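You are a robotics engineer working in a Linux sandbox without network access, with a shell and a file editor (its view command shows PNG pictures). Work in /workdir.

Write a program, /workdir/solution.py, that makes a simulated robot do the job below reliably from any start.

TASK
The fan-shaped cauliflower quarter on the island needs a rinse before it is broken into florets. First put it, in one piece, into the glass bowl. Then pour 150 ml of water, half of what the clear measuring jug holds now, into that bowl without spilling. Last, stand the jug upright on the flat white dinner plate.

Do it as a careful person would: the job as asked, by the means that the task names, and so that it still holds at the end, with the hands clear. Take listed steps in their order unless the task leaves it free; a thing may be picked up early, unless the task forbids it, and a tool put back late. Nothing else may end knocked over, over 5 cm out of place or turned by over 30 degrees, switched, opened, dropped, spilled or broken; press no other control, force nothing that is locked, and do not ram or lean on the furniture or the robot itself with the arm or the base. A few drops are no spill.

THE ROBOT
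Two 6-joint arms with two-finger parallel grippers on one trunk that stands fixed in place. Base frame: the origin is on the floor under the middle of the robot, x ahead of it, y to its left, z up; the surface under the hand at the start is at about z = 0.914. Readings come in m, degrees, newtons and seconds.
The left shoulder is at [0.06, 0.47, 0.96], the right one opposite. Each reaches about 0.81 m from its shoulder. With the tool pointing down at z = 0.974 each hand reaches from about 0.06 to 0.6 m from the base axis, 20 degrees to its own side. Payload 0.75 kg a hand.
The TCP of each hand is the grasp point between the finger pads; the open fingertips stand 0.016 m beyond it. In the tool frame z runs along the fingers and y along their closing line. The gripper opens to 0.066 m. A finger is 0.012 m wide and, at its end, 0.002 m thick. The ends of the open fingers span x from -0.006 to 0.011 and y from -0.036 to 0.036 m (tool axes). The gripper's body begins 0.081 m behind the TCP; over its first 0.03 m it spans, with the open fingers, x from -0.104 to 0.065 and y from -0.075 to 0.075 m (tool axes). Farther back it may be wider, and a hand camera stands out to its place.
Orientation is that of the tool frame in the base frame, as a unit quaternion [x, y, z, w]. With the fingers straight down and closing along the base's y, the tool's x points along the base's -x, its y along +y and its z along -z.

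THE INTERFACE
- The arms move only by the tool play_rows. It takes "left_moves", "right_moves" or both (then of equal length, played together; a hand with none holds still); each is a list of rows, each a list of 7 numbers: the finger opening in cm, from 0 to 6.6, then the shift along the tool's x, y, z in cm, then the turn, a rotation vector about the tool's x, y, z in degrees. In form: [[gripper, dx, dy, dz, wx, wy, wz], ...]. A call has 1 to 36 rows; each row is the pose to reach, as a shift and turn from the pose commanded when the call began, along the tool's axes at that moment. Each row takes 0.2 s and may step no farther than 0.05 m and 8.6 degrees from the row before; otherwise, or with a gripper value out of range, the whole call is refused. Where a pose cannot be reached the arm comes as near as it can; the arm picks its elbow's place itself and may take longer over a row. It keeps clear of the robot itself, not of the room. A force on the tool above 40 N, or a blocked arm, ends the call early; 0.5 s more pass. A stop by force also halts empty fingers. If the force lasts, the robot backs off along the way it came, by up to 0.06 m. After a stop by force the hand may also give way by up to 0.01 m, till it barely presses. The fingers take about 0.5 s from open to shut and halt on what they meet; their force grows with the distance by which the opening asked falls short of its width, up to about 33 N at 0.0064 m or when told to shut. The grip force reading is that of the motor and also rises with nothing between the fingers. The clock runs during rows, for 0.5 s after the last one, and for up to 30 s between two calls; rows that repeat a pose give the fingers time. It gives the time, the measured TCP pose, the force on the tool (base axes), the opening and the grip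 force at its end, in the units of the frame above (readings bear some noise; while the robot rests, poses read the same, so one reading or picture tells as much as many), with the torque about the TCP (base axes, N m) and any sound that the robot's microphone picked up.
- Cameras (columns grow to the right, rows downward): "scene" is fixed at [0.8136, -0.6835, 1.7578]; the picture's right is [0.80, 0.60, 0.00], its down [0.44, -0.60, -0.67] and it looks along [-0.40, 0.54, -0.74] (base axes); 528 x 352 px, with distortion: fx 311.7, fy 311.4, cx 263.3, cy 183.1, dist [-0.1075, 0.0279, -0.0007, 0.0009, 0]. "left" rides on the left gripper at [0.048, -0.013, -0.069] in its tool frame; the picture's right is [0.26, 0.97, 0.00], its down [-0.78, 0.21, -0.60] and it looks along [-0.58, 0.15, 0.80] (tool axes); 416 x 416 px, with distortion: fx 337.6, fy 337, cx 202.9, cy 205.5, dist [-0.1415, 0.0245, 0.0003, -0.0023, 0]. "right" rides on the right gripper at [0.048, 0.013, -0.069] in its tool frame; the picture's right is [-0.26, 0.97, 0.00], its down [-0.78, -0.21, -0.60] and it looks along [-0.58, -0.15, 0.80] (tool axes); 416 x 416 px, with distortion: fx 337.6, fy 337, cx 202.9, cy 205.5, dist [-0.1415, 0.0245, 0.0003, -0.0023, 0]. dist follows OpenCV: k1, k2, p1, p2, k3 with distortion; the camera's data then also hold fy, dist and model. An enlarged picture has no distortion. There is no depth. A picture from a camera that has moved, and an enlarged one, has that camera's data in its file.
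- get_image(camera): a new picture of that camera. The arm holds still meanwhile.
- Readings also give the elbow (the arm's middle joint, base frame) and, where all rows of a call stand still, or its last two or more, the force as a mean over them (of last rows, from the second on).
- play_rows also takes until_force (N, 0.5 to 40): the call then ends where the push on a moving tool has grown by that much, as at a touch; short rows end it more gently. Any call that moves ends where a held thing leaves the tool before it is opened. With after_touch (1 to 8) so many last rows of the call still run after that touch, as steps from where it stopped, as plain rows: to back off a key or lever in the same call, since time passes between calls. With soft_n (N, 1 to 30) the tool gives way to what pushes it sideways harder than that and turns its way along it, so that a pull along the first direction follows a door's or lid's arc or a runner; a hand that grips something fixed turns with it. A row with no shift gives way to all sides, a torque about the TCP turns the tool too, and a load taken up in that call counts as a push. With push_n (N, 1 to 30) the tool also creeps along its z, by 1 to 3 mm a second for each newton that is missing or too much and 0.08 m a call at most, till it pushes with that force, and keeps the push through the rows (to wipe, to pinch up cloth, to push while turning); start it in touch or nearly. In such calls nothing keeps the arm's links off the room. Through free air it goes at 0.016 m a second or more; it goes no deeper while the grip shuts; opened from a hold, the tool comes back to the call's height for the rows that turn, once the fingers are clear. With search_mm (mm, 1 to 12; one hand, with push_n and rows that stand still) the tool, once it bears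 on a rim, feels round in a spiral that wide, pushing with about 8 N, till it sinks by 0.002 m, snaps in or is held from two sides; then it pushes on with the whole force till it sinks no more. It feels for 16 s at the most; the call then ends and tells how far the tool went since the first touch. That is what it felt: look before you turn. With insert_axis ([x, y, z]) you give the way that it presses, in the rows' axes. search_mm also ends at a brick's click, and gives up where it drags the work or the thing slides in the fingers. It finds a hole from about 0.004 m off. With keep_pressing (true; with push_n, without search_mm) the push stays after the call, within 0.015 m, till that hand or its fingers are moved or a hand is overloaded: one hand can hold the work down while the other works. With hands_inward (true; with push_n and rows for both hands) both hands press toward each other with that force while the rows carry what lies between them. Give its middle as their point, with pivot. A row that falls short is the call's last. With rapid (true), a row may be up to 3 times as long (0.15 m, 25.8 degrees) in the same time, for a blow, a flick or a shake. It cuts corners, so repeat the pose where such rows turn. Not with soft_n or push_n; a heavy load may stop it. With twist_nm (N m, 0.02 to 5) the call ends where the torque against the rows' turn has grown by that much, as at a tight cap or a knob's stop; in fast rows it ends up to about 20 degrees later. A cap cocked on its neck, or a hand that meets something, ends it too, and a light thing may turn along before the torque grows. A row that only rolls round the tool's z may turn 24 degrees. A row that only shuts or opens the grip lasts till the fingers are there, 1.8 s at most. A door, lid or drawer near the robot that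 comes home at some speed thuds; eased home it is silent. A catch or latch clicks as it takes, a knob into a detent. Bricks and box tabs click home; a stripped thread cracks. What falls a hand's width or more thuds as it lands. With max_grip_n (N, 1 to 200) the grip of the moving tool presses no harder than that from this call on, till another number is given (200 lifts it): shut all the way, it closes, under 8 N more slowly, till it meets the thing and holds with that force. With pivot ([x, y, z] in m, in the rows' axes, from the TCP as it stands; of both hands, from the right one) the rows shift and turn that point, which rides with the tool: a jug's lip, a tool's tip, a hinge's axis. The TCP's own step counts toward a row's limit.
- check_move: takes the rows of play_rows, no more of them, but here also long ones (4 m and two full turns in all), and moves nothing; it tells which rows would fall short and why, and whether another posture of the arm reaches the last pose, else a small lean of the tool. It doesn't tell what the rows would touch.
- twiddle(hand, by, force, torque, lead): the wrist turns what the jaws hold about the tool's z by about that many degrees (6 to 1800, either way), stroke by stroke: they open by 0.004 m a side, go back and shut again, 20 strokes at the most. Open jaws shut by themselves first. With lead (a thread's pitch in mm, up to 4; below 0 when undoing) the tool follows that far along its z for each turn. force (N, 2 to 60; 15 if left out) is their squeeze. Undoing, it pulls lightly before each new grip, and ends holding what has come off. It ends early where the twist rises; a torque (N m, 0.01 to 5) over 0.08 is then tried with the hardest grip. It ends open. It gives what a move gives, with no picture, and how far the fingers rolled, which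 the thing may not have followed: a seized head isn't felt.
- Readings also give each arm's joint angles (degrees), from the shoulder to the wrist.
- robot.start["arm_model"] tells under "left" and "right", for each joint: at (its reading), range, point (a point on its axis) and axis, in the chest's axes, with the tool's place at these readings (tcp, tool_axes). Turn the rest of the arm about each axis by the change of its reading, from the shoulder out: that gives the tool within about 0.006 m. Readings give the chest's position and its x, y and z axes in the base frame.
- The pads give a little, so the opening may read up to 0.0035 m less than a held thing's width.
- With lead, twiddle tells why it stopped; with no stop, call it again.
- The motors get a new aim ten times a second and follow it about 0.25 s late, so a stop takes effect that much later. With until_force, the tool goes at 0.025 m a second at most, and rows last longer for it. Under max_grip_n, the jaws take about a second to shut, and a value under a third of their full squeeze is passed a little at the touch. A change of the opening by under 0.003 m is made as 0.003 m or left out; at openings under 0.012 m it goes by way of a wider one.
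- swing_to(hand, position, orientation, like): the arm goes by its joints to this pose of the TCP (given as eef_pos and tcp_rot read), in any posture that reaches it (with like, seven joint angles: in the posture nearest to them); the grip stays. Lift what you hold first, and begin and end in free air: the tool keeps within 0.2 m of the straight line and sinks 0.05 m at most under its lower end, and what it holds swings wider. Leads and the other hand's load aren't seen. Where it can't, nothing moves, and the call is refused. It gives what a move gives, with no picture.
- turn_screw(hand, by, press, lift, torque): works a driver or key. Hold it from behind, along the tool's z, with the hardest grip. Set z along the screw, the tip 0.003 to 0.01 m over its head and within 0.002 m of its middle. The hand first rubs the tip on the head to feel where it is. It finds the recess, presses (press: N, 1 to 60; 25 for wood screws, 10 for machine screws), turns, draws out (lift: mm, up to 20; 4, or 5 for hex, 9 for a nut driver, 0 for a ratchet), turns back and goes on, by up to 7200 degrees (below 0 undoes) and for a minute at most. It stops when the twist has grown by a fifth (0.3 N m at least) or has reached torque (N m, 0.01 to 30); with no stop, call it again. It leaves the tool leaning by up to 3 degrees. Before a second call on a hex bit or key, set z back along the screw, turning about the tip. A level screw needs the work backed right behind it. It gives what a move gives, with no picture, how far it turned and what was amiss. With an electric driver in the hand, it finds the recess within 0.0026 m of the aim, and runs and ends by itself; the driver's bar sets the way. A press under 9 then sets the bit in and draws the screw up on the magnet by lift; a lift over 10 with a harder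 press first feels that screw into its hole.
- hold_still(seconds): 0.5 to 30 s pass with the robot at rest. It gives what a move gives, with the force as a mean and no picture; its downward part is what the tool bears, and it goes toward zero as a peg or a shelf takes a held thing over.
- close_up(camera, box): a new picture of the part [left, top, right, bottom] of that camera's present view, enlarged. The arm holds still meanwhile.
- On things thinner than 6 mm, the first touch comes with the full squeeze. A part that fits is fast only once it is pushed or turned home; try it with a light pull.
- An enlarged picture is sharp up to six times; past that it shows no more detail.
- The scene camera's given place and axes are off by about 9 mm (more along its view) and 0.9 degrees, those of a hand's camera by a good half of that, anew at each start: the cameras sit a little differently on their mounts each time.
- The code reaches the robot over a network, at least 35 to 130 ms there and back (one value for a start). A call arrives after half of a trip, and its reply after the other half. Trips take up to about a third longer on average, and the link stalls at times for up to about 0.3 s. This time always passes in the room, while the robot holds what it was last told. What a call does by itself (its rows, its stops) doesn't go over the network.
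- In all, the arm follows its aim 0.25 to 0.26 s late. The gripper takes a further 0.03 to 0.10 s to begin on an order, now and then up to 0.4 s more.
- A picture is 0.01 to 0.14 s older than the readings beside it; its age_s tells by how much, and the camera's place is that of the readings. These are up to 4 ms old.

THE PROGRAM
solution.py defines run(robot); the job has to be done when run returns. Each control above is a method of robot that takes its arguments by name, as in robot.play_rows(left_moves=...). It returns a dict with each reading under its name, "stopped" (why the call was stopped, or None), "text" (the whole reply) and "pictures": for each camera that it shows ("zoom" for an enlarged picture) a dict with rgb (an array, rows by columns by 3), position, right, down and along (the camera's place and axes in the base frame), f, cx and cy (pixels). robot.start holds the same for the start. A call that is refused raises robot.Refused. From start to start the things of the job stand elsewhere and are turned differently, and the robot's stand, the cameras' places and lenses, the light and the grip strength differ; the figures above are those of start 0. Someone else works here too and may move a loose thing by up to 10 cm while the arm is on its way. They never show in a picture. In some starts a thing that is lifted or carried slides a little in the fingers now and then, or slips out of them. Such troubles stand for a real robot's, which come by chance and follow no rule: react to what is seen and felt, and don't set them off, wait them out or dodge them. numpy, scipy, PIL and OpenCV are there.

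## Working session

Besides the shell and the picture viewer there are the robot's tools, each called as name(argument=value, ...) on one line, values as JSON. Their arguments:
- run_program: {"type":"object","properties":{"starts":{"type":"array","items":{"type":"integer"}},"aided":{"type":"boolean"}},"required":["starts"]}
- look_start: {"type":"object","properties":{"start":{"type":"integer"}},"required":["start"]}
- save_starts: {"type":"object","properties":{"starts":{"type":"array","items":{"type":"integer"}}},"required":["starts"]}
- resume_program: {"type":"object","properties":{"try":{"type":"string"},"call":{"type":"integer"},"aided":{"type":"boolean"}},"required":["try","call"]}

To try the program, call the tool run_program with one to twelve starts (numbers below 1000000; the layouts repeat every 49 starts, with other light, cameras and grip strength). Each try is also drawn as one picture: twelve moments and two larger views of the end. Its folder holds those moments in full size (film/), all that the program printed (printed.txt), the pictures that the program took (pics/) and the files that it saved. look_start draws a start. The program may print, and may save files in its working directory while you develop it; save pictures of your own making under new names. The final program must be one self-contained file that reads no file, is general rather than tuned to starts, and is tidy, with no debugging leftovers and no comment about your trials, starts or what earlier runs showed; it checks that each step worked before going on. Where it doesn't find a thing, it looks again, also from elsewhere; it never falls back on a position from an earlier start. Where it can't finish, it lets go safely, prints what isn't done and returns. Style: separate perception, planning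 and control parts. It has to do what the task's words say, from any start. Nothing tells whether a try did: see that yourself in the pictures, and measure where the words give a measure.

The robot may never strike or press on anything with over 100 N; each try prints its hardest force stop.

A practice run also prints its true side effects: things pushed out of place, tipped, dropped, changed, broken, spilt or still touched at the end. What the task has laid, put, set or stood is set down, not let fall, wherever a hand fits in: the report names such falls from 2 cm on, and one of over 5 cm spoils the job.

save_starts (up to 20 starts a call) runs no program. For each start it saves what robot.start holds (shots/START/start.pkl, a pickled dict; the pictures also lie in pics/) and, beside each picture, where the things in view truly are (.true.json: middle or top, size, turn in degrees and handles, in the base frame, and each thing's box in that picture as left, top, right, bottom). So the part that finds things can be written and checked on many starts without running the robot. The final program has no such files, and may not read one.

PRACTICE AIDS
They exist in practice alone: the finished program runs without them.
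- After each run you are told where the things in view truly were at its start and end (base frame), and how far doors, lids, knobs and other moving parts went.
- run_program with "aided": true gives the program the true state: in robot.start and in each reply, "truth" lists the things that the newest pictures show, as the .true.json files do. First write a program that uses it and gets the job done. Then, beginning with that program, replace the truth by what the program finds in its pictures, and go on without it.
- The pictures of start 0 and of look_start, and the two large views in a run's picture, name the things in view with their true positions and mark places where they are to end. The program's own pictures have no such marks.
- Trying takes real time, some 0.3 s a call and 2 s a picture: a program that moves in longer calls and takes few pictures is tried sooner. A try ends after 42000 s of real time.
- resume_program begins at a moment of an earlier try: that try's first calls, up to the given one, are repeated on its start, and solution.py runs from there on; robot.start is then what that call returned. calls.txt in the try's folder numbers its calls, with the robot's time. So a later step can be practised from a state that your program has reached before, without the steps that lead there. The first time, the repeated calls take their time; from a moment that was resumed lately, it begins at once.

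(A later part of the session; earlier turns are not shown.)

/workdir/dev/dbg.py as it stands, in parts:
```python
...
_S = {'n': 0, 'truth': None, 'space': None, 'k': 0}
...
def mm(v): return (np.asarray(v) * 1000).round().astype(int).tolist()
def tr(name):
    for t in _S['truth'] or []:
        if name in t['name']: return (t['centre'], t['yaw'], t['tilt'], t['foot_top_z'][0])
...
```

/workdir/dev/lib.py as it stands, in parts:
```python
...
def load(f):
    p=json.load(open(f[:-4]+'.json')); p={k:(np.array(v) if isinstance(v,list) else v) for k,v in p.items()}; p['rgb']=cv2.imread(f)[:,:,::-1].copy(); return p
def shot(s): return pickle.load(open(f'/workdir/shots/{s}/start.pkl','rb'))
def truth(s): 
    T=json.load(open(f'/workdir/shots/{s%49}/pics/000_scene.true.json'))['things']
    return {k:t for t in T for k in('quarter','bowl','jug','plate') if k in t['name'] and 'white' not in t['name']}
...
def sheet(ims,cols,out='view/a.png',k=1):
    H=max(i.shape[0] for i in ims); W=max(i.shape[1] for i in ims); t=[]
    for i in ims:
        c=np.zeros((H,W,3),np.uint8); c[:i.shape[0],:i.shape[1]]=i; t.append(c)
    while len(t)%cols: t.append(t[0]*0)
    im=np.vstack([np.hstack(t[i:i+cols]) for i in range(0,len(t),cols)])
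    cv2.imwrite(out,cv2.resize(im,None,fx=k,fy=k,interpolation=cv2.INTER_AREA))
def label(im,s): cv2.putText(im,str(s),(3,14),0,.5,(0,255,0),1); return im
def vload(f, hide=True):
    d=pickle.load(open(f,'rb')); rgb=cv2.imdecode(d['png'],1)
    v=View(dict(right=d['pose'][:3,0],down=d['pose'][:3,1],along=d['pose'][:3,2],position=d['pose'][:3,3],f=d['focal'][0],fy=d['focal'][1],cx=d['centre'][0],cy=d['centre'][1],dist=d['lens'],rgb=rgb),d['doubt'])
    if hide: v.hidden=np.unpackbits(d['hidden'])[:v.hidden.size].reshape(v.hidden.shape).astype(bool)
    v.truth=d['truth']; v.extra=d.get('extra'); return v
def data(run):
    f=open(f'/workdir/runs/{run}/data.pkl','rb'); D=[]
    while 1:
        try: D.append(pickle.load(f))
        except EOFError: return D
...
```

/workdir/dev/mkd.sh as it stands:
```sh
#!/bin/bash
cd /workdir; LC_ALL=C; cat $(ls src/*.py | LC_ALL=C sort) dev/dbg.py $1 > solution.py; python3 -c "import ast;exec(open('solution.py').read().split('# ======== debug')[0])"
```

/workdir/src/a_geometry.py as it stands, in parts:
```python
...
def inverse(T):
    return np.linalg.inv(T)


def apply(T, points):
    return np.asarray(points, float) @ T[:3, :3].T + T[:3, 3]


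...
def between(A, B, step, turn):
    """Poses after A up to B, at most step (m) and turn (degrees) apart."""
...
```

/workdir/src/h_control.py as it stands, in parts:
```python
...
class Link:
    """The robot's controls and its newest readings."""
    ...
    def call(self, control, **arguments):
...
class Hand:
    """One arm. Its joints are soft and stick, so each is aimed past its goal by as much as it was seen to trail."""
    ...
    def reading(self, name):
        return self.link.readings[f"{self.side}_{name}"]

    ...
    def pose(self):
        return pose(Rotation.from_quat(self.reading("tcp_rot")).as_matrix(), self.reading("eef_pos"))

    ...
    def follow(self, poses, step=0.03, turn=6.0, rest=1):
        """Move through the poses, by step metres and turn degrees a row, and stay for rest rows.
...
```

```bash
cd /workdir; cat > dev/d.py <<'EOF'
exec(open('dev/lib.py').read())
def show(run,a,b,name='jug'):
    print('==',run)
    for d in data(run):
        if a<=d['n']<=b:
            t=next((t for t in d['truth'] or [] if name in t['name']),None)
            tm=d['text'].split('time')[1][:9] if 'time' in d['text'] else ''
            print(d['n'],d['side'][0],tm.split('\n')[0],'w',d['w'],'g',d['g'],'tcp',d['pose'][:3,3].round(3).tolist(),'err',((d['pose']-d['goal'])[:3,3]*1000).round().astype(int).tolist(),t and (t['centre'],t['yaw'],t['tilt'],t['foot_top_z'][0]),'STOP' if d['stop'] else '')
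if __name__=='__main__':
    for x in sys.argv[1:]:
        r,a,b,*n=x.split(':'); show(r,int(a),int(b),*n)
EOF
python3 dev/d.py 036_start57:178:186 036_start58:146:157 036_start63:127:134 036_start63:201:214 036_start50:298:303 036_start54:96:101 | sed 's/, /,/g'; python3 - <<'EOF'
exec(open('/workdir/dev/lib.py').read())
for d in data('036_start57'):
    if d['stop']: print(d['text'][:900])
EOF
```

```text
== 036_start57
179 l : 265.8 w 0.0095 g 32.3 tcp [0.242,-0.08,1.086] err [0,1,0] ([0.309,-0.006,1.045],-127.0,6,0.965) 
180 l : 269.9 w 0.0084 g 32.5 tcp [0.342,0.02,1.196] err [2,1,-5] ([0.37,0.035,1.1],-130.0,49,0.98) 
181 l : 270.9 w 0.0084 g 33.2 tcp [0.339,0.018,1.201] err [-1,0,0] ([0.365,0.031,1.104],-130.0,50,0.984) 
182 l : 275.3 w 0.0 g 26.2 tcp [0.367,0.049,1.225] err [-5,-2,8] ([0.302,0.071,0.12],-43.0,139,0.002) STOP
183 l : 277.1 w 0.028 g 0.0 tcp [0.367,0.049,1.224] err [0,1,-1] ([0.305,0.259,0.063],17.0,86,-0.041) 
184 l : 279.6 w 0.028 g 0.0 tcp [0.335,0.119,1.233] err [-2,1,8] ([0.305,0.259,0.063],17.0,86,-0.041) 
185 l : 280.8 w 0.0661 g 0.0 tcp [0.335,0.12,1.232] err [-2,2,7] ([0.305,0.259,0.063],17.0,86,-0.041) 
186 l : 283.1 w 0.0661 g 0.0 tcp [0.304,0.469,1.149] err [4,-1,-10] ([0.305,0.259,0.063],17.0,86,-0.041) 
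== 036_start58
146 l : 204.0 w 0.0101 g 22.1 tcp [0.33,-0.083,1.09] err [-1,2,6] ([0.395,-0.062,1.043],-150.0,7,0.959) 
147 l : 205.0 w 0.0101 g 21.9 tcp [0.329,-0.084,1.089] err [-1,0,5] ([0.395,-0.063,1.042],-151.0,6,0.959) 
148 l : 205.9 w 0.0104 g 22.0 tcp [0.33,-0.084,1.086] err [0,1,2] ([0.397,-0.064,1.039],-152.0,6,0.957) 
149 l : 206.9 w 0.0104 g 22.5 tcp [0.33,-0.084,1.083] err [0,0,-1] ([0.396,-0.064,1.035],-151.0,7,0.952) 
151 l : 209.0 w 0.0104 g 22.1 tcp [0.332,-0.084,1.082] err [1,1,-2] ([0.399,-0.065,1.035],-152.0,6,0.952) 
152 l : 212.0 w 0.0109 g 20.0 tcp [0.256,-0.067,1.072] err [-1,-1,1] ([0.31,-0.04,1.009],-142.0,14,0.913) 
153 l : 212.5 w 0.0 g 16.4 tcp [0.255,-0.068,1.072] err [-2,-2,2] ([0.224,-0.062,0.871],-108.0,58,0.751) STOP
154 l : 214.2 w 0.028 g 0.1 tcp [0.255,-0.068,1.072] err [0,0,0] ([0.25,-0.119,0.106],-170.0,154,-0.005) 
155 l : 216.6 w 0.028 g 0.0 tcp [0.194,-0.022,1.084] err [-1,1,11] ([0.25,-0.119,0.106],-170.0,154,-0.005) 
156 l : 218.6 w 0.0661 g 0.1 tcp [0.194,-0.022,1.084] err [0,1,11] ([0.25,-0.119,0.106],-170.0,154,-0.005) 
157 l : 221.1 w 0.0661 g 0.0 tcp [0.305,0.469,1.149] err [4,-1,-9] ([0.25,-0.119,0.106],-170.0,154,-0.005) 
== 036_start63
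127 l : 210.2 w 0.0099 g 23.0 tcp [0.39,-0.112,1.088] err [-1,-1,-1] ([0.46,-0.071,1.051],-145.0,3,0.975) 
129 l : 212.7 w 0.0099 g 22.3 tcp [0.39,-0.112,1.086] err [-1,0,-4] ([0.458,-0.069,1.046],-144.0,4,0.967) 
130 l : 219.4 w 0.0 g 17.8 tcp [0.414,-0.044,1.08] err [0,-1,3] ([0.47,-0.04,0.987],-111.0,1,0.912) STOP
131 l : 221.1 w 0.0281 g 0.0 tcp [0.415,-0.043,1.079] err [0,1,0] ([0.472,-0.04,0.986],-110.0,0,0.914) 
132 l : 223.5 w 0.0281 g 0.0 tcp [0.355,-0.0,1.096] err [0,-1,17] ([0.472,-0.04,0.986],-110.0,0,0.914) 
133 l : 225.5 w 0.0661 g 0.0 tcp [0.355,0.0,1.096] err [1,-1,17] ([0.472,-0.04,0.986],-110.0,0,0.914) 
134 l : 227.8 w 0.0661 g 0.0 tcp [0.305,0.471,1.148] err [5,0,-10] ([0.472,-0.04,0.986],-110.0,0,0.914) 
== 036_start63
201 l : 320.3 w 0.0099 g 23.4 tcp [0.415,-0.044,1.079] err [0,0,-1] ([0.475,0.006,1.025],-132.0,9,0.937) 
210 l : 327.4 w 0.0 g 16.2 tcp [0.404,-0.035,1.101] err [0,2,15] ([0.52,0.124,0.983],17.0,86,0.876) STOP
211 l : 329.2 w 0.0281 g 0.2 tcp [0.404,-0.035,1.101] err [0,0,0] ([0.523,0.128,0.976],20.0,86,0.874) 
212 l : 331.5 w 0.0281 g 0.2 tcp [0.342,0.006,1.116] err [1,2,14] ([0.523,0.128,0.976],20.0,86,0.874) 
213 l : 333.9 w 0.0661 g 0.1 tcp [0.341,0.006,1.114] err [1,2,13] ([0.523,0.128,0.976],20.0,86,0.874) 
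214 l : 336.1 w 0.0661 g 0.0 tcp [0.305,0.471,1.149] err [5,0,-9] ([0.523,0.128,0.976],20.0,86,0.874) 
== 036_start50
298 r : 418.8 w 0.0096 g 26.8 tcp [0.355,-0.027,1.048] err [1,0,2] ([0.412,0.02,0.987],-157.0,0,0.914) 
299 r : 421.2 w 0.0 g 20.3 tcp [0.347,-0.03,1.107] err [-5,-1,-6] ([0.362,0.013,0.986],-178.0,0,0.914) STOP
300 r : 422.9 w 0.0281 g 0.1 tcp [0.346,-0.03,1.107] err [0,0,0] ([0.362,0.013,0.986],-178.0,0,0.914) 
301 r : 425.3 w 0.0281 g 0.1 tcp [0.367,-0.103,1.118] err [0,-1,11] ([0.362,0.013,0.986],-178.0,0,0.914) 
302 r : 426.4 w 0.0661 g 0.1 tcp [0.367,-0.104,1.119] err [-1,-2,12] ([0.362,0.013,0.986],-178.0,0,0.914) 
303 r : 428.6 w 0.0661 g 0.0 tcp [0.306,-0.469,1.152] err [6,2,-6] ([0.362,0.013,0.986],-178.0,0,0.914) 
== 036_start54
96 r : 125.7 w 0.0097 g 33.0 tcp [0.433,-0.106,1.033] err [-1,-1,0] ([0.35,-0.101,0.987],3.0,0,0.914) 
97 r : 128.6 w 0.0 g 23.7 tcp [0.432,-0.107,1.111] err [-4,-2,11] ([0.421,-0.083,0.986],27.0,0,0.914) STOP
98 r : 130.4 w 0.0279 g 0.0 tcp [0.432,-0.107,1.111] err [0,0,0] ([0.421,-0.083,0.986],27.0,0,0.914) 
99 r : 132.7 w 0.0279 g 0.0 tcp [0.445,-0.181,1.123] err [-2,0,12] ([0.421,-0.083,0.986],27.0,0,0.914) 
100 r : 133.9 w 0.066 g 0.0 tcp [0.444,-0.181,1.124] err [-2,0,13] ([0.421,-0.083,0.986],27.0,0,0.914) 
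101 r : 135.9 w 0.066 g 0.0 tcp [0.307,-0.468,1.153] err [6,2,-6] ([0.421,-0.083,0.986],27.0,0,0.914) 
time: 275.3
left_eef_pos: [0.3667, 0.0486, 1.2248]
left_tcp_rot: [0.068, 0.809, -0.516, 0.272]
left_contact_force: [2.2, -2.0, 3.7]
left_wrist_torque: [0.32, 0.16, -0.22]
left_gripper_width: 0.0
left_grip_force: 26.2
left_joint angles: [46.7, -3.6, 0.0, 88.6, 39.8, 31.0, 15.1]
left_elbow: [0.088, 0.44, 1.263]
right_eef_pos: [0.3017, -0.4701, 1.1541]
right_tcp_rot: [0.003, 1.0, -0.001, -0.013]
right_contact_force: [-1.5, 0.8, -1.2]
right_wrist_torque: [0.01, 0.06, -0.03]
right_gripper_width: 0.0661
right_grip_force: 0.0
right_joint angles: [0.1, -18.6, 0.0, 91.0, -0.1, 109.0, 0.3]
right_elbow: [0.0213, -0.47, 1.2629]
left joints allow a turn about the tool's z of: [190.0, -160.0]
chest position: [0.0001, 0.0001, 0.9601]
chest axes: [[1.0, 0.0, 0.0], [0.0, 1.0, 0.0], [0.0, 0.0, 1.0]]
heard: thud, thud
stopped in row 17 (left hand): the held thing left the tool; the commanded pose is now th
```

```bash
cd /workdir; for r in 036_start50 036_start54 036_start57 036_start58 036_start63 036_start51 036_start55 036_start59; do echo "== $r"; grep -E "fit [0-9]+[lr] Jug|take ok|take SET|lift (ok|SET)|^\[[0-9]+\] plan" runs/$r/log.txt | sed 's/, /,/g; s/  */ /g' | awk '/plan/{p=$3" "$4; next} /fit/{f=$3" "$5" "$6" d"$12; next} /take ok/{if(p~/handle/) printf "%s %s | %s %s %s %s", $1,f,$5,$6,$9,$10 $11; next} /lift/{print " ->",$3,$5,$(NF)}' | cut -c1-230 | head -8; done; ls runs/036_start50/o*r.jpg runs/036_start54/o*r.jpg | tr '\n' ' '
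```

```text
== 036_start50
[153] 132r 0.51 [0.447,0.02,0.918] d[19,-24,7] | w=0.0096 g=27.1 q=[53.0,19.0,90.0,59.0,22.0,-60.0] ([0.435,0.052,0.987],165.0,1,0.914) -> ok w=0.0101 ([0.438,0.054,1.051],166.0,2,0.976)
[204] 184r 0.48 [0.447,0.014,0.934] d[29,-1,18] | w=0.0096 g=27.0 q=[37.0,19.0,91.0,74.0,63.0,-100.0] ([0.419,0.013,0.987],-157.0,0,0.914) -> ok w=0.0096 ([0.423,0.013,1.052],-158.0,3,0.975)
[250] 232r 0.50 [0.441,0.006,0.939] d[26,-13,21] | w=0.0096 g=26.8 q=[37.0,19.0,88.0,70.0,65.0,-96.0] ([0.412,0.018,0.987],-157.0,0,0.914) -> ok w=0.0099 ([0.417,0.017,1.052],-159.0,1,0.977)
[298] 278r 0.48 [0.439,0.007,0.939] d[26,-14,21] | w=0.0096 g=26.8 q=[38.0,20.0,88.0,70.0,65.0,-96.0] ([0.412,0.02,0.987],-157.0,0,0.914) -> SETBACK in one
[330] 315l 0.62 [0.368,0.01,0.909] d[-10,-17,0] | w=0.0099 g=27.1 q=[56.0,4.0,113.0,74.0,23.0,-84.0] ([0.363,0.014,0.987],-176.0,1,0.914) -> ok w=0.0099 ([0.36,0.021,1.056],-171.0,1,0.982)
[436] 423r 0.57 [0.384,0.039,0.941] d[27,-11,22] | w=0.0096 g=26.6 q=[40.0,23.0,83.0,67.0,78.0,-100.0] ([0.358,0.04,0.987],-139.0,1,0.914) -> ok w=0.0096 ([0.361,0.039,1.057],-141.0,3,0.979)
== 036_start54
[96] 077r 0.42 [0.338,-0.116,0.929] d[-4,3,12] | w=0.0097 g=33.0 q=[26.0,21.0,86.0,64.0,69.0,-97.0] ([0.35,-0.101,0.987],3.0,0,0.914) -> SETBACK in one
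[186] 166l 0.62 [0.395,-0.067,0.919] d[8,11,3] | w=0.01 g=32.9 q=[72.0,27.0,77.0,-46.0,28.0,56.0] ([0.383,-0.082,0.986],-145.0,0,0.914) -> ok w=0.0096 ([0.383,-0.08,1.057],-143.0,1,0.982)
[331] 315r 0.56 [0.364,-0.09,0.928] d[10,11,18] | w=0.0095 g=32.9 q=[36.0,-5.0,122.0,73.0,56.0,-105.0] ([0.35,-0.098,0.987],-171.0,1,0.914) -> ok w=0.0094 ([0.352,-0.104,1.054],-175.0,5,0.974)
== 036_start57
[119] 100r 0.58 [0.505,-0.094,0.915] d[9,-13,2] | w=0.0098 g=33.5 q=[58.0,21.0,86.0,-56.0,32.0,69.0] ([0.494,-0.07,0.988],125.0,1,0.913) -> ok w=0.0095 ([0.493,-0.073,1.054],122.0,1,0.98)
[162] 147l 0.53 [0.452,-0.074,0.927] d[-10,5,5] | w=0.0104 g=33.4 q=[63.0,26.0,79.0,-9.0,15.0,8.0] ([0.443,-0.072,0.987],-157.0,0,0.914) -> ok w=0.0095 ([0.434,-0.059,1.047],-149.0,7,0.965)
== 036_start58
[99] 081r 0.52 [0.511,-0.095,0.908] d[-10,6,-5] | w=0.0101 g=22.1 q=[27.0,15.0,97.0,65.0,60.0,-98.0] ([0.503,-0.097,0.986],-173.0,0,0.914) -> ok w=0.0106 ([0.5,-0.107,1.049],-178.0,4,0.968)
[145] 125l 0.56 [0.42,-0.047,0.912] d[8,9,6] | w=0.0104 g=22.5 q=[65.0,21.0,87.0,-18.0,15.0,20.0] ([0.4,-0.066,0.986],-158.0,0,0.914) -> ok w=0.0104 ([0.396,-0.064,1.035],-151.0,7,0.952)
== 036_start63
[123] 103l 0.56 [0.481,-0.067,0.921] d[3,5,4] | w=0.0099 g=22.8 q=[62.0,31.0,71.0,-20.0,21.0,21.0] ([0.467,-0.077,0.987],-150.0,1,0.914) -> ok w=0.0099 ([0.46,-0.071,1.051],-145.0,3,0.975)
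[192] 178l 0.57 [0.481,-0.008,0.924] d[7,12,8] | w=0.0101 g=23.1 q=[64.0,27.0,77.0,-51.0,27.0,59.0] ([0.468,-0.019,0.987],-136.0,0,0.914) -> ok w=0.0099 ([0.465,-0.024,1.037],-133.0,10,0.948)
== 036_start51
[121] 106r 0.41 [0.423,-0.045,0.907] d[-27,15,3] | w=0.0097 g=33.0 q=[36.0,13.0,99.0,43.0,17.0,-51.0] ([0.449,-0.05,0.987],-48.0,1,0.914) -> ok w=0.0097 ([0.444,-0.048,1.06],-46.0,3,0.983)
[170] 149l 0.57 [0.358,-0.048,0.936] d[-9,-4,10] | w=0.0097 g=33.2 q=[81.0,30.0,71.0,-62.0,47.0,74.0] ([0.343,-0.058,0.987],-130.0,1,0.914) -> ok w=0.0097 ([0.341,-0.063,1.06],-130.0,1,0.986)
[269] 250r 0.55 [0.368,-0.026,0.903] d[-22,10,-6] | w=0.0101 g=33.1 q=[51.0,2.0,114.0,70.0,34.0,-90.0] ([0.364,-0.03,0.988],-176.0,1,0.913) -> ok w=0.0094 ([0.361,-0.034,1.053],-179.0,2,0.978)
== 036_start55
[104] 085r 0.52 [0.528,-0.068,0.925] d[7,-5,12] | w=0.01 g=20.8 q=[28.0,20.0,89.0,66.0,62.0,-95.0] ([0.51,-0.068,0.986],-169.0,0,0.914) -> ok w=0.0103 ([0.512,-0.077,1.053],-175.0,2,0.978)
[148] 133l 0.56 [0.404,-0.052,0.919] d[-4,-10,11] | w=0.0102 g=21.0 q=[52.0,15.0,96.0,70.0,36.0,-86.0] ([0.393,-0.04,0.987],175.0,0,0.914) -> ok w=0.0102 ([0.391,-0.026,1.055],-176.0,5,0.975)
[234] 217r 0.55 [0.445,-0.03,0.926] d[18,-1,12] | w=0.0101 g=21.1 q=[32.0,17.0,93.0,66.0,70.0,-101.0] ([0.428,-0.033,0.986],-152.0,0,0.914) -> ok w=0.0096 ([0.432,-0.039,1.058],-157.0,1,0.983)
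== 036_start59
[117] 101r 0.43 [0.463,-0.014,0.912] d[-17,6,2] | w=0.0096 g=30.5 q=[34.0,23.0,84.0,49.0,26.0,-59.0] ([0.482,-0.02,0.987],-39.0,1,0.913) -> ok w=0.0096 ([0.478,-0.023,1.052],-37.0,1,0.978)
[160] 145l 0.62 [0.37,0.007,0.918] d[7,12,3] | w=0.0096 g=31.2 q=[78.0,33.0,66.0,-60.0,60.0,84.0] ([0.366,-0.009,0.987],-112.0,1,0.913) -> ok w=0.0096 ([0.363,-0.009,1.058],-110.0,1,0.983)
[264] 245r 0.57 [0.384,0.034,0.905] d[-13,-1,-5] | w=0.0099 g=30.7 q=[40.0,25.0,82.0,60.0,77.0,-100.0] ([0.38,0.028,0.987],-141.0,1,0.913) -> ok w=0.0093 ([0.381,0.024,1.056],-143.0,1,0.983)
runs/036_start50/o128r.jpg runs/036_start50/o132r.jpg runs/036_start50/o180r.jpg runs/036_start50/o184r.jpg runs/036_start50/o228r.jpg runs/036_start50/o232r.jpg runs/036_start50/o274r.jpg runs/036_start50/o278r.jpg runs/036_start50/o419r.jpg runs/036_start50/o423r.jpg runs/036_start54/o072r.jpg runs/036_start54/o077r.jpg runs/036_start54/o111r.jpg runs/036_start54/o115r.jpg runs/036_start54/o133r.jpg runs/036_start54/o137r.jpg runs/036_start54/o139r.jpg runs/036_start54/o311r.jpg runs/036_start54/o315r.jpg 
```

```bash
cd /workdir; python3 - <<'EOF'
exec(open('dev/lib.py').read())
fs=['036_start54/o077r','036_start50/o278r','036_start58/o125l','036_start57/o147l','036_start63/o178l','036_start51/o149l']
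ims=[label(cv2.resize(cv2.imread(f'runs/{f}.jpg'),(352,352)),'        '+f[4:]) for f in fs]
for f in ['036_start63/v205s','036_start57/v178s','036_start51/v190s']:
    v=vload(f'runs/{f}.pkl'); ims.append(label(cv2.resize(v.rgb[:,88:440,::-1].copy(),(352,352)),f[4:]))
sheet(ims,3,k=1.4)
EOF
```

```text
(no output)
```

View /workdir/view/a.png

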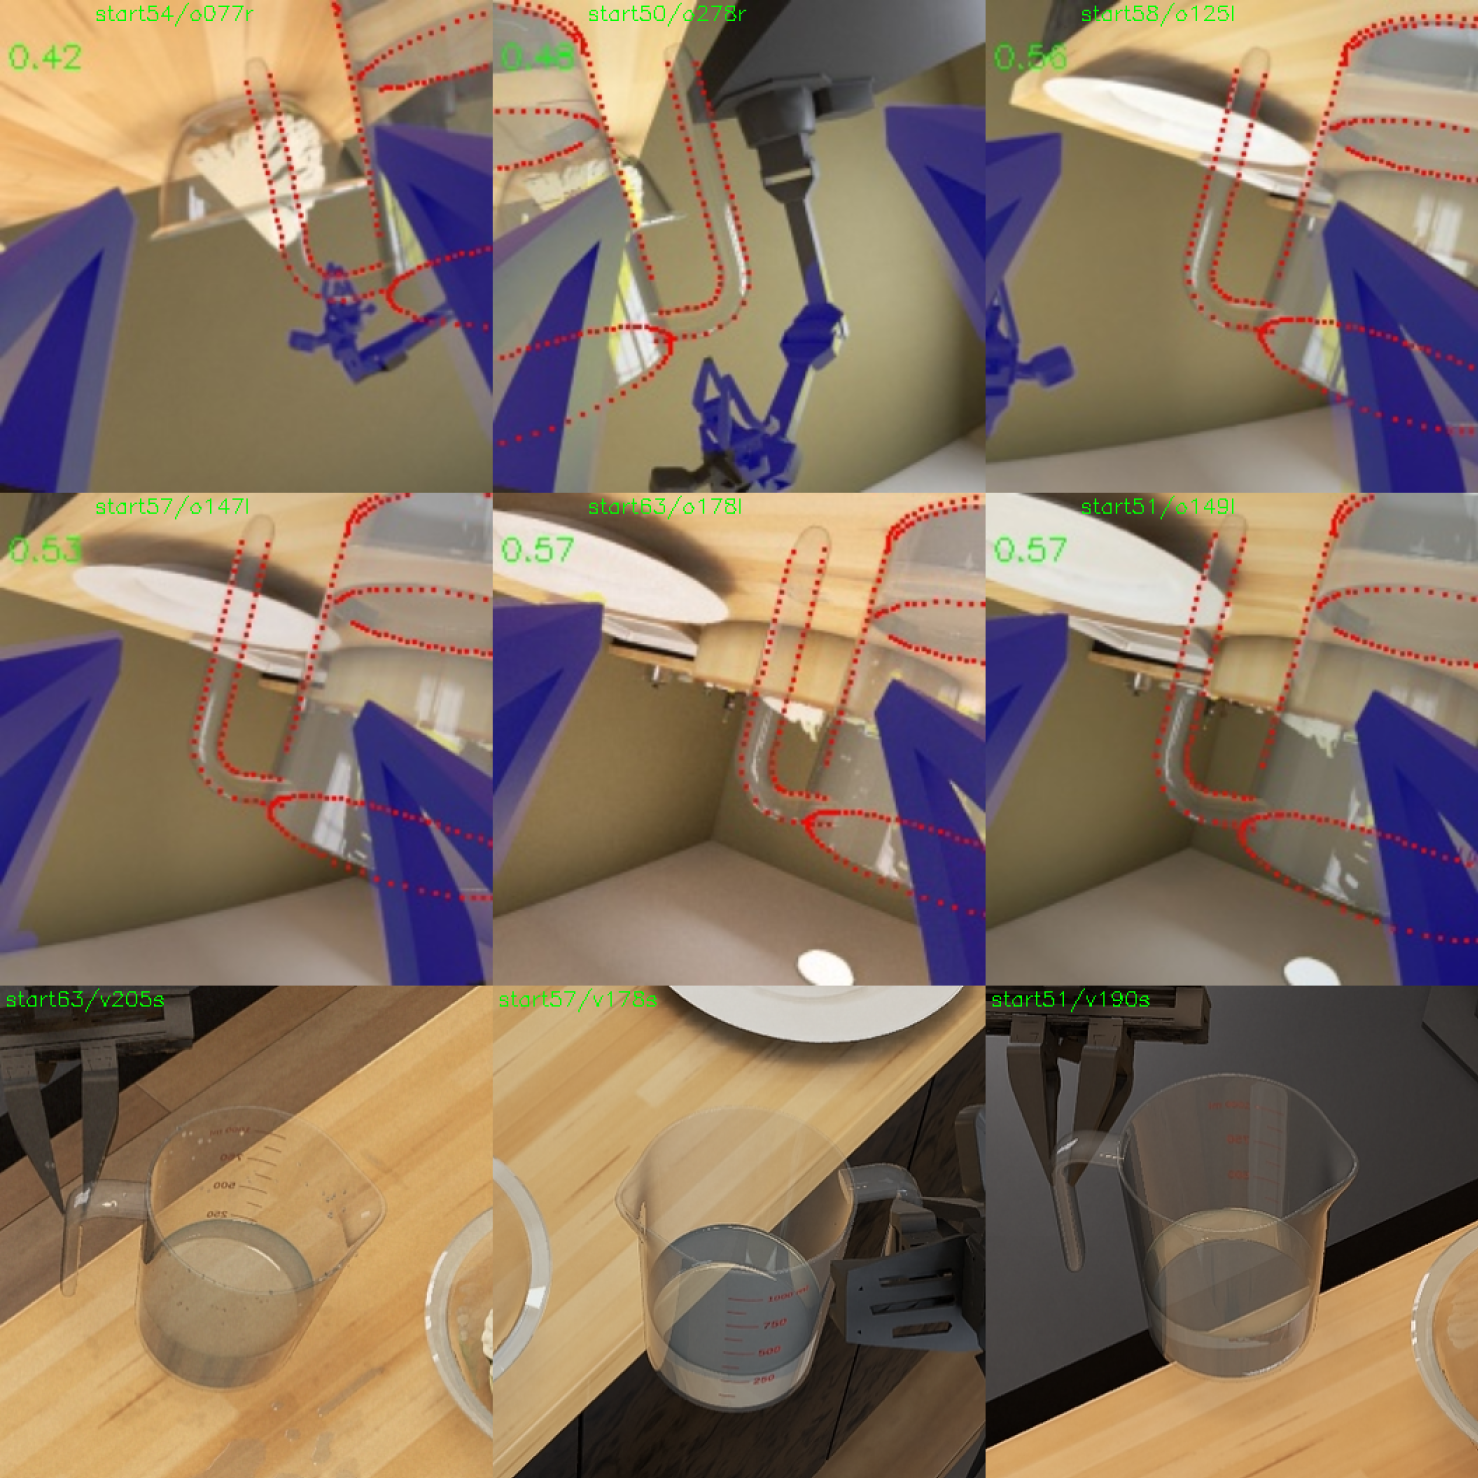

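```bash
cd /workdir; cat dev/x5.py; cat dev/x6.py; sed -n 140,156p runs/036_start58/calls.txt | cut -c1-170; python3 - <<'EOF'
exec(open('/workdir/dev/lib.py').read())
print(truth(9)['jug']); s=shot(9); print([k for k in s]); 
EOF
```

```text
_AM={'arm_model': {'left': {'at': [0.08, -19.34, 0.0, 90.75, -0.13, 108.9, -0.16], 'range': [[-175.0, 175.0], [-104.0, 70.0], [0.0, 0.0], [2.0, 178.0], [-175.0, 175.0], [-105.0, 126.0], [-175.0, 175.0]], 'point': [[0.06, 0.47, -0.0481], [0.06, 0.47, 0.0], [0.06, 0.47, 0.0], [0.0168, 0.4701, 0.3028], [0.2064, 0.4698, 0.3665], [0.3012, 0.4697, 0.3984], [0.3006, 0.4699, 0.2937]], 'axis': [[0.0, 0.0, -1.0], [0.0014, 1.0, 0.0], [0.0, 0.0, 0.0], [0.0014, 1.0, 0.0], [-0.9478, 0.0014, -0.3188], [0.0007, 1.0, 0.0021], [0.0054, -0.0021, 1.0]], 'slides': [False, False, False, False, False, False, False], 'tcp': [0.3002, 0.4701, 0.1987], 'tool_axes': [[-1.0, 0.0027, 0.0046], [0.0027, 1.0, 0.0021], [-0.0046, 0.0021, -1.0]]}, 'right': {'at': [0.02, -19.22, 0.0, 90.78, 0.06, 108.94, 0.11], 'range': [[-175.0, 175.0], [-104.0, 70.0], [0.0, 0.0], [2.0, 178.0], [-175.0, 175.0], [-105.0, 126.0], [-175.0, 175.0]], 'point': [[0.06, -0.47, -0.048], [0.06, -0.47, 0.0], [0.06, -0.47, 0.0], [0.0175, -0.47, 0.3029], [0.2072, -0.47, 0.3661], [0.3021, -0.4699, 0.3978], [0.3011, -0.4698, 0.293]], 'axis': [[0.0, 0.0, 1.0], [-0.0003, 1.0, 0.0], [0.0, 0.0, 0.0], [-0.0003, 1.0, 0.0], [0.9486, 0.0003, 0.3163], [-0.0006, 1.0, 0.0009], [-0.0087, 0.0009, -1.0]], 'slides': [False, False, False, False, False, False, False], 'tcp': [0.3004, -0.4697, 0.198], 'tool_axes': [[-1.0, 0.0022, 0.0079], [0.0022, 1.0, 0.0009], [-0.0079, 0.0009, -1.0]]}}, 'chest position': [0.0002, 0.0, 0.96]}
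def run(robot):
    link=Link(robot)
    for k,v in _AM.items(): link.readings.setdefault(k,v)
    h=Hand(link,'left'); h.opening=0; h.aim=np.array([[-0.0501919471289099, 0.9635394740761892, 0.2628163814155993, 0.42405939982898677], [0.5017263675293744, 0.25185902293049467, -0.8275492037904912, -0.08590095869536882], [-0.8635690016259198, 0.09032560249163953, -0.4960744550622768, 1.1022919838094534], [0.0, 0.0, 0.0, 1.0]]); h.goal=np.array([[-0.08767052946017183, 0.9642908918189577, 0.24991389360569188, 0.4224875535670187], [0.5171142194951506, 0.2584838482538738, -0.8159528075723833, -0.08766360774889678], [-0.851414565447464, 0.057699013378632216, -0.5213099477236051, 1.0878635569289445], [0.0, 0.0, 0.0, 1.0]]); h.trail=np.array([[-0.2, -4.007896011645942, -0.8577087075761853, 0.26745387907881335, -0.5410903156902712, -1.851305405823173], [0.03771367015237531, -0.9122823761857437, -0.25798274056998166, 0.40492789241296945, -0.20756539888637562, -0.9923718910795472]]); h.load(0)
    class Sp: holder=h; hands={'left':h}
    _S['space']=Sp
    A=h.goal; inward=-unit((A[:3,3]-h.arm.shoulder)*(1,1,0))
    for d in (.06,-.03,.06,-.042,.1):
        try: h.follow([shifted(A,inward*d)],.014); s='ok'; h.trim()
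        except Halt as e: s=str(e)[:18]
        print(d,s,h.joints.round(),np.round(h.reading('contact_force')),mm((h.pose-h.goal)[:3,3]),mm(h.arm.solve([h.goal])[2]),link.readings['time'],h.width)

# grip trials under a weak squeeze
def run(robot):
    _S['truth'] = robot.start.get('truth')
    try: _exp(robot)
    except Exception: L(_tb.format_exc()); L(_tb.format_exc().strip().split('\n')[-1][:150], show=True)
def _ready(job, hand, side, pitch, z, depth):
    sp = job.space; known = sp.locate(Jug)
    grip = Grip(hand.arm, aimed(side + 6 * np.sign(side), pitch, (Jug.HANDLE, 0, z)) @ pose(place=(-FINGER_MIDDLE, 0, depth)), True)
    c, posture = tool_cost(hand.arm, [grip.away(known @ grip.tool, .075), known @ grip.tool], without(sp.things, Jug))
    L('cost', c, posture)
    carry = Carry(grip, None, posture, None)
    J = job.inspect(hand, carry); job.last_rest = sp.things[Jug]
    ready = grip.away(J @ grip.tool, 0.085)
    sp.travel(hand, ready, hand.arm.way([ready], posture)[0]); job.hand, job.grip = hand, grip
    tool = job.close_in(J); hand.opening = grip.opening
    hand.reach(grip.away(tool, .035))
    return grip, tool
def _rel(job):
    c, yaw, tilt, foot = tr('jug'); J = job.jug(job.hand.pose)
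    return f"w{job.hand.width*1000:.1f} t{tilt}/{tilt_of(J):.0f} y{wrap(yaw-yaw_of(J)):.0f} d{mm(apply(inverse(J), c) - (.012, 0, .072))}".replace(', ', ',')
def _trial(job, hand, side, pitch, z, depth, force):
    sp = job.space; grip, tool = _ready(job, hand, side, pitch, z, depth)
    hand.reach(tool, .008); hand.shut(force); sp.cameras.view(hand.side)
    job.offset = (tool - job.last_rest @ grip.tool)[:3, 3]; job.held = inverse(job.last_rest) @ shifted(tool, -job.offset)
    out = [_rel(job)]; J0 = shifted(job.last_rest, Z * .055)
    hand.load(Hand.JUG_TRAIL); hand.follow([job.tool(J0)], step=.007); hand.trim(); out.append(_rel(job)); sp.cameras.view(hand.side)
    try:
        for k in range(4):
            hand.follow([job.tool(T) for T in spins(J0, (20, -20, 0))], step=.014, turn=4, rest=2); sp.link.call('hold_still', seconds=8)
            tl = [job.tool(shifted(turned(J0, -J0[:3, 1] * a, apply(J0, (0, 0, .05))), Z * a * .0006)) for a in range(0, 37, 3)]
            hand.follow(tl); sp.link.call('hold_still', seconds=4)
            if k == 3: out.append(_rel(job))
            hand.follow(tl[::-1], rest=3); hand.trim(1)
            if k in (0, 3): out.append(_rel(job))
    except Setback as e: out.append(str(e)[:60])
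    sp.cameras.view(hand.side); sp.cameras.view('scene', hand.pose[:3, 3], .06)
    L(f'p{pitch} z{z} d{depth} g{hand.reading("grip_force")}', ' | '.join(out), show=True)
    hand.follow([job.tool(shifted(job.last_rest, Z * .012))], step=.005, rest=0); hand.unload()
    hand.follow([job.tool(shifted(job.last_rest, -Z * .002))], step=.003, rest=3); job.let_go()
def _sweep(job, hand, side, pitch, z):
    grip, tool = _ready(job, hand, side, pitch, z, 0); out = []
    for d in range(-20, 25, 4):
        hand.fingers(grip.opening, 3); hand.reach(grip.away(tool, -d / 1000), .008); a = tr('jug'); hand.shut(200.0); b = tr('jug')
        if d % 8 == 0: job.space.cameras.view(hand.side)
        out.append(f"{d}:{hand.width*1000:.1f}/{a[1]:.0f}>{b[1]:.0f}")
    L(f'sweep p{pitch} z{z}', *out, show=True); job.let_go()
def _exp(robot):
    sp = Workspace(robot); sp.survey(); job = JugJob(sp); R = sp.hands['right']
    y = round(tr('jug')[1]); x = tr('jug')[0][0]
    A, B, C, D, E, F = (30, .094, -.007), (30, .106, -.003), (10, .108, -.003), (45, .088, -.004), (45, .100, -.004), (10, .094, -.003)
    if y == 170:
        _sweep(job, R, -90, 8, .085); _sweep(job, R, -90, 30, .075)
    else:
        for g in {162: (A, B, C)}.get(y, (D, E, F)): _trial(job, R, -90, *g, 18.0)
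140 194.0 s play_rows
141 195.6 s play_rows
142 196.7 s play_rows
143 197.7 s play_rows
144 198.7 s play_rows
145 201.0 s play_rows
146 204.0 s play_rows
147 205.0 s play_rows
148 205.9 s play_rows
149 206.9 s play_rows
150 206.9 s close_up
151 209.0 s play_rows
152 212.0 s play_rows
153 212.5 s play_rows
154 214.2 s play_rows
155 216.6 s play_rows
156 218.6 s play_rows
{'name': 'measuring jug', 'centre': [0.504, -0.098, 0.986], 'size': [0.173, 0.12, 0.145], 'yaw': -172.0, 'tilt': 0, 'foot_top_z': [0.914, 1.059], 'handles': [[0.424, -0.109, 0.994]], 'box': [208, 149, 264, 203]}
['stopped', 'text', 'time', 'left_eef_pos', 'left_tcp_rot', 'left_contact_force', 'left_wrist_torque', 'left_gripper_width', 'left_grip_force', 'left_joint angles', 'left_elbow', 'right_eef_pos', 'right_tcp_rot', 'right_contact_force', 'right_wrist_torque', 'right_gripper_width', 'right_grip_force', 'right_joint angles', 'right_elbow', 'chest position', 'chest axes', 'pictures', 'arm_model']
```

```bash
cd /workdir; cat > dev/holds.py <<'EOF'
exec(open('dev/lib.py').read())
def holds(run):
    out=[];cur=None
    for d in data(run):
        if d['held']:
            if cur is None: cur=[]; out.append(cur)
            cur.append(d)
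        else: cur=None
    return out
def T_(d,name): return next((t for t in d['truth'] or [] if name in t['name']),None)
if __name__=='__main__':
  for run in sys.argv[1:]:
    run=run.split('/')[-1]; print('==',run)
    for h in holds(run):
        q=h[0]['w']>.02; s=[]; last=None; r0=None
        for d in h:
            t=T_(d,'quarter' if q else 'jug')
            if not t: continue
            r=apply(inverse(d['pose']),t['centre'])*1000
            if r0 is None: r0=r
            v=np.r_[r-r0,d['w']*1e4]
            if last is None or np.abs(v-last).max()>4:
                s.append(f"{d['n']}:{d['w']*1000:.1f},t{t['tilt']}"+('' if last is None else '('+','.join(f'{x:.0f}' for x in v[:3])+')')); last=v
        print(' Q' if q else ' J',h[0]['side'][0],f"g{h[0]['g']:.0f}",np.round(r0).astype(int).tolist(),*s[:9])
EOF
python3 dev/holds.py runs/036_* | sed 's/, /,/g' | cut -c1-230
```

```text
== 036_start50
 Q l g9 [-10,-9,79] 51:30.7,t55 53:30.7,t56(4,-1,0) 56:30.7,t56(9,-4,1) 63:30.7,t57(4,-1,2) 66:65.8,t65(-5,1,16)
 J r g27 [28,-68,45] 154:10.1,t2 160:10.1,t6(15,-5,7) 168:9.6,t0(9,-2,5)
 J r g27 [38,-69,47] 205:9.6,t4
 J r g27 [44,-72,52] 251:9.6,t1 262:9.9,t0(1,4,1)
 J r g20 [97,-22,82] 299:0.0,t0 300:28.1,t0(1,-0,-0)
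 J l g27 [26,84,21] 331:9.9,t2 336:10.1,t6(12,-14,4) 347:9.6,t44(0,-8,3) 353:9.6,t4(11,-13,4) 364:9.6,t45(-1,-9,5) 370:9.6,t8(13,-13,7) 381:9.6,t44(2,-8,8) 387:9.3,t12(17,-15,13) 399:9.3,t10(11,-13,14)
 J r g28 [44,-74,48] 437:9.6,t4 443:9.6,t2(0,4,-3)
== 036_start51
 Q l g9 [-16,-14,70] 47:30.8,t54 48:30.8,t54(6,-1,-0) 53:30.8,t56(13,-2,2) 61:30.8,t56(9,-1,2) 66:65.9,t61(8,7,24)
 J r g32 [14,73,25] 122:9.7,t2 128:9.7,t8(27,0,9)
 J l g33 [44,77,37] 171:9.7,t2 178:9.7,t0(4,-0,-2) 192:9.7,t47(-10,-3,-5) 194:9.4,t64(-16,-5,-6) 196:9.4,t1(3,1,-2) 207:9.4,t48(-10,-3,-6) 211:9.4,t68(-16,-6,-7) 213:9.4,t1(3,0,-2) 225:9.4,t4(-9,9,-11)
 J r g33 [20,-85,20] 270:9.4,t3
== 036_start52
 Q l g8 [-7,-7,80] 46:30.9,t55 62:66.0,t52(-6,9,7)
 J l g33 [21,74,35] 122:9.5,t2 140:9.5,t46(5,-0,0) 172:8.8,t5(11,-3,6) 189:8.8,t5(9,-4,10)
 J r g33 [46,-76,27] 222:9.5,t12 227:9.5,t12(2,0,-5)
== 036_start53
 Q l g8 [-6,-7,79] 48:30.5,t55 66:65.5,t51(4,17,11)
 J r g33 [25,77,36] 96:9.5,t0 101:9.5,t6(3,5,-7)
 J r g33 [30,-75,30] 141:9.8,t5 147:9.8,t5(-10,-10,-6) 160:9.5,t46(-6,-10,-5) 176:9.5,t46(0,-11,-1) 182:9.5,t27(-0,-11,5) 194:9.5,t42(6,-10,3) 203:9.5,t5(-2,-11,3) 216:9.2,t9(-2,-7,6)
== 036_start54
 Q l g9 [-7,-6,81] 46:30.8,t54 60:30.8,t55(4,-0,1) 61:65.8,t59(1,4,15)
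 J r g24 [97,3,82] 97:0.0,t0 98:27.9,t0(0,-0,-0)
 J l g33 [25,72,34] 187:9.6,t2 212:9.6,t43(4,7,2) 218:9.6,t3(3,0,1) 232:9.7,t2(7,-1,-2) 233:9.6,t45(7,7,-0) 239:9.5,t3(5,0,-2) 250:9.5,t45(6,7,-0) 255:9.4,t3(6,1,-2) 274:9.4,t46(12,7,4)
 J r g33 [44,-79,27] 332:9.4,t5 343:9.4,t5(5,2,-2)
== 036_start55
 Q l g9 [-14,-10,80] 53:31.2,t54 58:31.2,t54(7,-5,-0) 70:66.0,t61(3,-1,17)
 J r g22 [37,-76,33] 105:10.3,t2
 J l g21 [39,80,17] 149:10.2,t5 153:10.0,t7(4,-16,2) 164:9.7,t46(-4,-7,4) 168:9.8,t4(-0,-15,3) 178:9.7,t46(-4,-6,4) 182:9.6,t5(-0,-15,4) 194:9.7,t4(-6,-1,1) 199:9.7,t4(-1,2,-1)
 J r g21 [32,-77,35] 235:9.6,t2
== 036_start56
 Q l g8 [-10,-7,78] 45:31.5,t54 63:66.1,t54(3,10,9)
 J l g31 [20,70,30] 126:9.5,t2 142:9.9,t1(4,-1,0) 143:9.9,t45(6,4,1) 147:9.5,t62(7,5,2) 149:9.5,t2(3,-2,-0) 160:9.5,t46(6,3,1) 164:9.5,t1(3,-1,-1) 175:9.5,t46(6,4,1) 178:9.5,t1(10,-2,3)
 J r g32 [26,-80,33] 231:9.5,t2 236:9.5,t4(7,0,-0)
== 036_start57
 Q l g9 [5,-7,77] 49:31.4,t55 53:31.4,t55(0,4,-0) 65:66.1,t53(4,16,15)
 J r g33 [26,-69,30] 120:9.5,t2 126:9.5,t6(4,-11,3)
 J l g32 [49,88,25] 163:9.5,t5 169:9.5,t7(-6,6,3) 180:8.4,t49(-9,-5,17) 182:0.0,t139(566,779,284) 183:28.0,t86(559,911,147)
== 036_start58
 Q l g8 [-10,-6,78] 52:30.8,t54 56:30.5,t54(5,-4,-1) 66:65.5,t62(-4,4,17)
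 J r g22 [31,-80,23] 100:10.6,t4
 J l g22 [35,64,40] 146:10.1,t7 152:10.9,t14(7,-13,17) 153:0.0,t58(149,-97,40) 154:28.0,t154(769,-193,483)
== 036_start59
 Q l g8 [-5,-6,80] 47:31.4,t55 57:31.4,t55(4,0,1) 61:65.9,t62(-1,5,17)
 J r g30 [22,74,29] 118:9.6,t1 124:9.6,t7(17,-0,12)
 J l g30 [28,77,32] 161:9.6,t2 207:9.6,t47(3,3,4)
 J r g32 [20,-83,23] 265:9.3,t1
== 036_start60
 Q l g9 [-7,-11,77] 44:31.1,t54 48:30.9,t56(5,0,1) 51:31.1,t57(9,4,2) 61:65.9,t58(11,10,15)
 J r g23 [3,-69,23] 91:9.9,t1 97:10.5,t8(12,-7,16) 103:9.7,t9(7,-3,14)
 J r g23 [37,-75,45] 140:10.3,t0 144:10.3,t2(-8,1,-2) 148:10.3,t2(-8,6,-1)
 J l g24 [32,82,24] 184:9.9,t1 190:10.1,t3(8,-0,4) 201:9.7,t54(-5,-4,-0) 205:9.2,t90(-7,-10,-1) 207:9.2,t9(4,2,2) 229:9.2,t1(-0,3,-4)
== 036_start63
 Q l g9 [28,-7,74] 44:30.7,t53 47:30.7,t53(5,-1,-1) 56:30.7,t57(9,-0,-3) 65:65.5,t53(8,9,2)
 J l g23 [37,76,29] 124:9.9,t2 130:0.0,t1(26,-48,54) 131:28.1,t0(26,-47,56)
 J l g23 [46,71,43] 193:9.9,t10 210:0.0,t86(97,96,22) 211:28.1,t86(104,100,25)
```

```bash
cd /workdir; cat > dev/mk_res.py <<'EOF'
# python3 dev/mk_res.py body.py run:call ...  -> dev/res.py with hand states for resuming
exec(open('dev/lib.py').read())
S={}
for x in sys.argv[2:]:
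    r,n=x.split(':'); D=data(r); i=next(i for i,d in enumerate(D) if d['n']==int(n)); d=D[i]
    t=float(d['text'].split('time:')[1].split('\n')[0])
    S[t]=dict(side=d['side'],aim=d['aim'].tolist(),goal=d['goal'].tolist(),trail=d['trail'].tolist(),held=d['held'],next=[e['goal'].tolist() for e in D[i+1:i+4]])
s=shot(0); am={'arm_model':s['arm_model'],'chest position':s['chest position']}
open('dev/res.py','w').write(f"_AM={am!r}\n_ST={S!r}\n"+'''
def _hand(robot):
    link=Link(robot)
    for k,v in _AM.items(): link.readings.setdefault(k,v)
    s=_ST[min(_ST,key=lambda t:abs(t-link.readings['time']))]
    h=Hand(link,s['side']); h.opening=0; h.aim,h.goal,h.trail=(np.array(s[k]) for k in('aim','goal','trail')); h.load(0 if s['held'] else Hand.JUG_TRAIL)
    class Sp: holder=h; hands={s['side']:h}
    _S['space']=Sp; _S['truth']=robot.start.get('truth')
    return link,h,[np.array(T) for T in s['next']]
'''+open(sys.argv[1]).read())
EOF
cat > dev/x8.py <<'EOF'
def run(robot):
    link,h,nxt=_hand(robot); out=[]
    def note():
        t=tr('jug'); r=t and mm(apply(inverse(h.pose),t[0]))
        out.append(f"{link.readings['time']:.1f} z{h.pose[2,3]:.3f} w{h.width*1000:.1f} g{h.reading('grip_force'):.0f} {r} y{t[1]:.0f} t{t[2]} f{t[3]}".replace(', ',','))
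        link.call('get_image',camera=h.side)
    note()
    try:
        for T in between(h.goal,nxt[0],.008,3): h.follow([T],rest=0); note()
        for _ in range(3): link.call('hold_still',seconds=2); note()
    except Setback as e: note(); out.append(str(e)[:50])
    print('\n'.join(out))
EOF
python3 dev/mk_res.py dev/x8.py 036_start54:96 036_start58:151 036_start63:129 036_start50:298; dev/mkd.sh dev/res.py
```

```text
(no output)
```

resume_program(try="036_start54", call=96, aided=true)

```text
start 54: the program ran to its end; ended at 132 s after 15 calls; force stops 0; side effects: none; picture: runs/037_start54/film.png
truly, at the start (base frame, m): cored cauliflower quarter middle [0.456, 0.281, 0.976], turned -90.0 degrees; glass bowl middle [0.434, 0.086, 0.961], turned 96.0 degrees; measuring jug middle [0.356, -0.109, 0.986], turned 2.0 degrees; dinner plate middle [0.36, -0.37, 0.926], turned -90.0 degrees; cauliflower floret middle [0.43, 0.331, 0.968], turned -90.0 degrees; cauliflower floret middle [0.415, 0.306, 0.947], turned -90.0 degrees; cauliflower floret middle [0.46, 0.316, 0.947], turned -90.0 degrees; cauliflower floret middle [0.437, 0.247, 0.954], turned -90.0 degrees; cauliflower floret middle [0.475, 0.279, 0.942], turned -90.0 degrees; cauliflower floret middle [0.485, 0.263, 0.968], turned -90.0 degrees
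truly, at the end (base frame, m): cored cauliflower quarter middle [0.445, 0.083, 0.971], turned -96.0 degrees; glass bowl middle [0.434, 0.086, 0.961], turned 96.0 degrees; measuring jug middle [0.387, -0.092, 0.986], turned 35.0 degrees; dinner plate middle [0.36, -0.37, 0.926], turned -90.0 degrees; cauliflower floret middle [0.421, 0.111, 1.015], turned -96.0 degrees; cauliflower floret middle [0.416, 0.071, 0.939], turned -96.0 degrees; cauliflower floret middle [0.397, 0.105, 0.99], turned -96.0 degrees; cauliflower floret middle [0.396, 0.084, 0.955], turned -96.0 degrees; cauliflower floret middle [0.466, 0.088, 0.943], turned -96.0 degrees; cauliflower floret middle [0.437, 0.127, 0.981], turned -96.0 degrees; cauliflower floret middle [0.446, 0.112, 0.945], turned -96.0 degrees; pale leaf rib middle [0.782, -0.193, 0.998], turned -90.0 degrees; round chopping block middle [0.75, -0.251, 0.953], turned -90.0 degrees; cauliflower core middle [0.788, -0.298, 1.02], turned -90.0 degrees; green leaf scrap middle [0.862, -0.179, 0.997], turned -90.0 degrees
14 row 1 (right hand): the held thing left the tool; the comma
125.7 z1.033 w9.7 g33 [30,80,41] y3 t0 f0.914
126.5 z1.050 w9.6 g33 [34,80,40] y6 t4 f0.92
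127.3 z1.052 w9.6 g34 [33,79,40] y6 t3 f0.924
128.1 z1.056 w9.6 g33 [33,80,40] y6 t3 f0.93
128.9 z1.063 w9.6 g33 [33,79,40] y6 t2 f0.938
129.7 z1.072 w14.4 g29 [54,68,43] y11 t16 f0.907
130.6 z1.077 w9.6 g33 [40,79,38] y10 t7 f0.942
131.8 z1.087 w0.0 g25 [80,40,69] y35 t0 f0.914
stopped in row 1 (right hand): the held thing left
```

resume_program(try="036_start58", call=151, aided=true)

```text
start 58: the program ran to its end; ended at 215 s after 15 calls; force stops 0; side effects: jug tipped; spilled 272 ml or g; jug was dropped, not set down; something was spilt; picture: runs/038_start58/film.png
truly, at the start (base frame, m): cored cauliflower quarter middle [0.556, 0.331, 0.976], turned -90.0 degrees; glass bowl middle [0.464, 0.129, 0.961], turned 102.0 degrees; measuring jug middle [0.504, -0.098, 0.986], turned -172.0 degrees; dinner plate middle [0.424, -0.335, 0.926], turned 93.0 degrees; cauliflower floret middle [0.53, 0.381, 0.968], turned -90.0 degrees; cauliflower floret middle [0.515, 0.356, 0.947], turned -90.0 degrees; cauliflower floret middle [0.519, 0.316, 0.943], turned -90.0 degrees; cauliflower floret middle [0.56, 0.366, 0.947], turned -90.0 degrees; cauliflower floret middle [0.537, 0.297, 0.954], turned -90.0 degrees; cauliflower floret middle [0.575, 0.329, 0.942], turned -90.0 degrees; cauliflower floret middle [0.585, 0.313, 0.968], turned -90.0 degrees
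truly, at the end (base frame, m): cored cauliflower quarter middle [0.477, 0.123, 0.97], turned -95.0 degrees; glass bowl middle [0.464, 0.129, 0.961], turned 102.0 degrees; measuring jug middle [0.249, -0.088, 0.099], turned -9.0 degrees; dinner plate middle [0.424, -0.335, 0.926], turned 93.0 degrees; cauliflower floret middle [0.428, 0.14, 0.992], turned -95.0 degrees; cauliflower floret middle [0.453, 0.147, 1.016], turned -95.0 degrees; cauliflower floret middle [0.465, 0.165, 0.982], turned -95.0 degrees; cauliflower floret middle [0.473, 0.153, 0.945], turned -95.0 degrees; cauliflower floret middle [0.495, 0.13, 0.94], turned -95.0 degrees
14 row 1 (left hand): the held thing left the tool; the comman
209.0 z1.082 w10.4 g21 [35,63,43] y-152 t6 f0.952
209.8 z1.082 w10.4 g22 [36,61,44] y-150 t7 f0.948
210.7 z1.082 w10.4 g22 [37,60,44] y-148 t8 f0.946
211.5 z1.082 w10.4 g22 [38,59,44] y-147 t8 f0.944
212.3 z1.080 w10.4 g22 [39,58,45] y-145 t8 f0.94
213.3 z1.079 w10.4 g22 [39,57,46] y-144 t9 f0.938
214.2 z1.081 w0.0 g16 [45,45,69] y-150 t24 f0.904
215.2 z1.090 w0.0 g17 [874,-93,475] y-84 t76 f-0.015
stopped in row 1 (left hand): the held thing left
```

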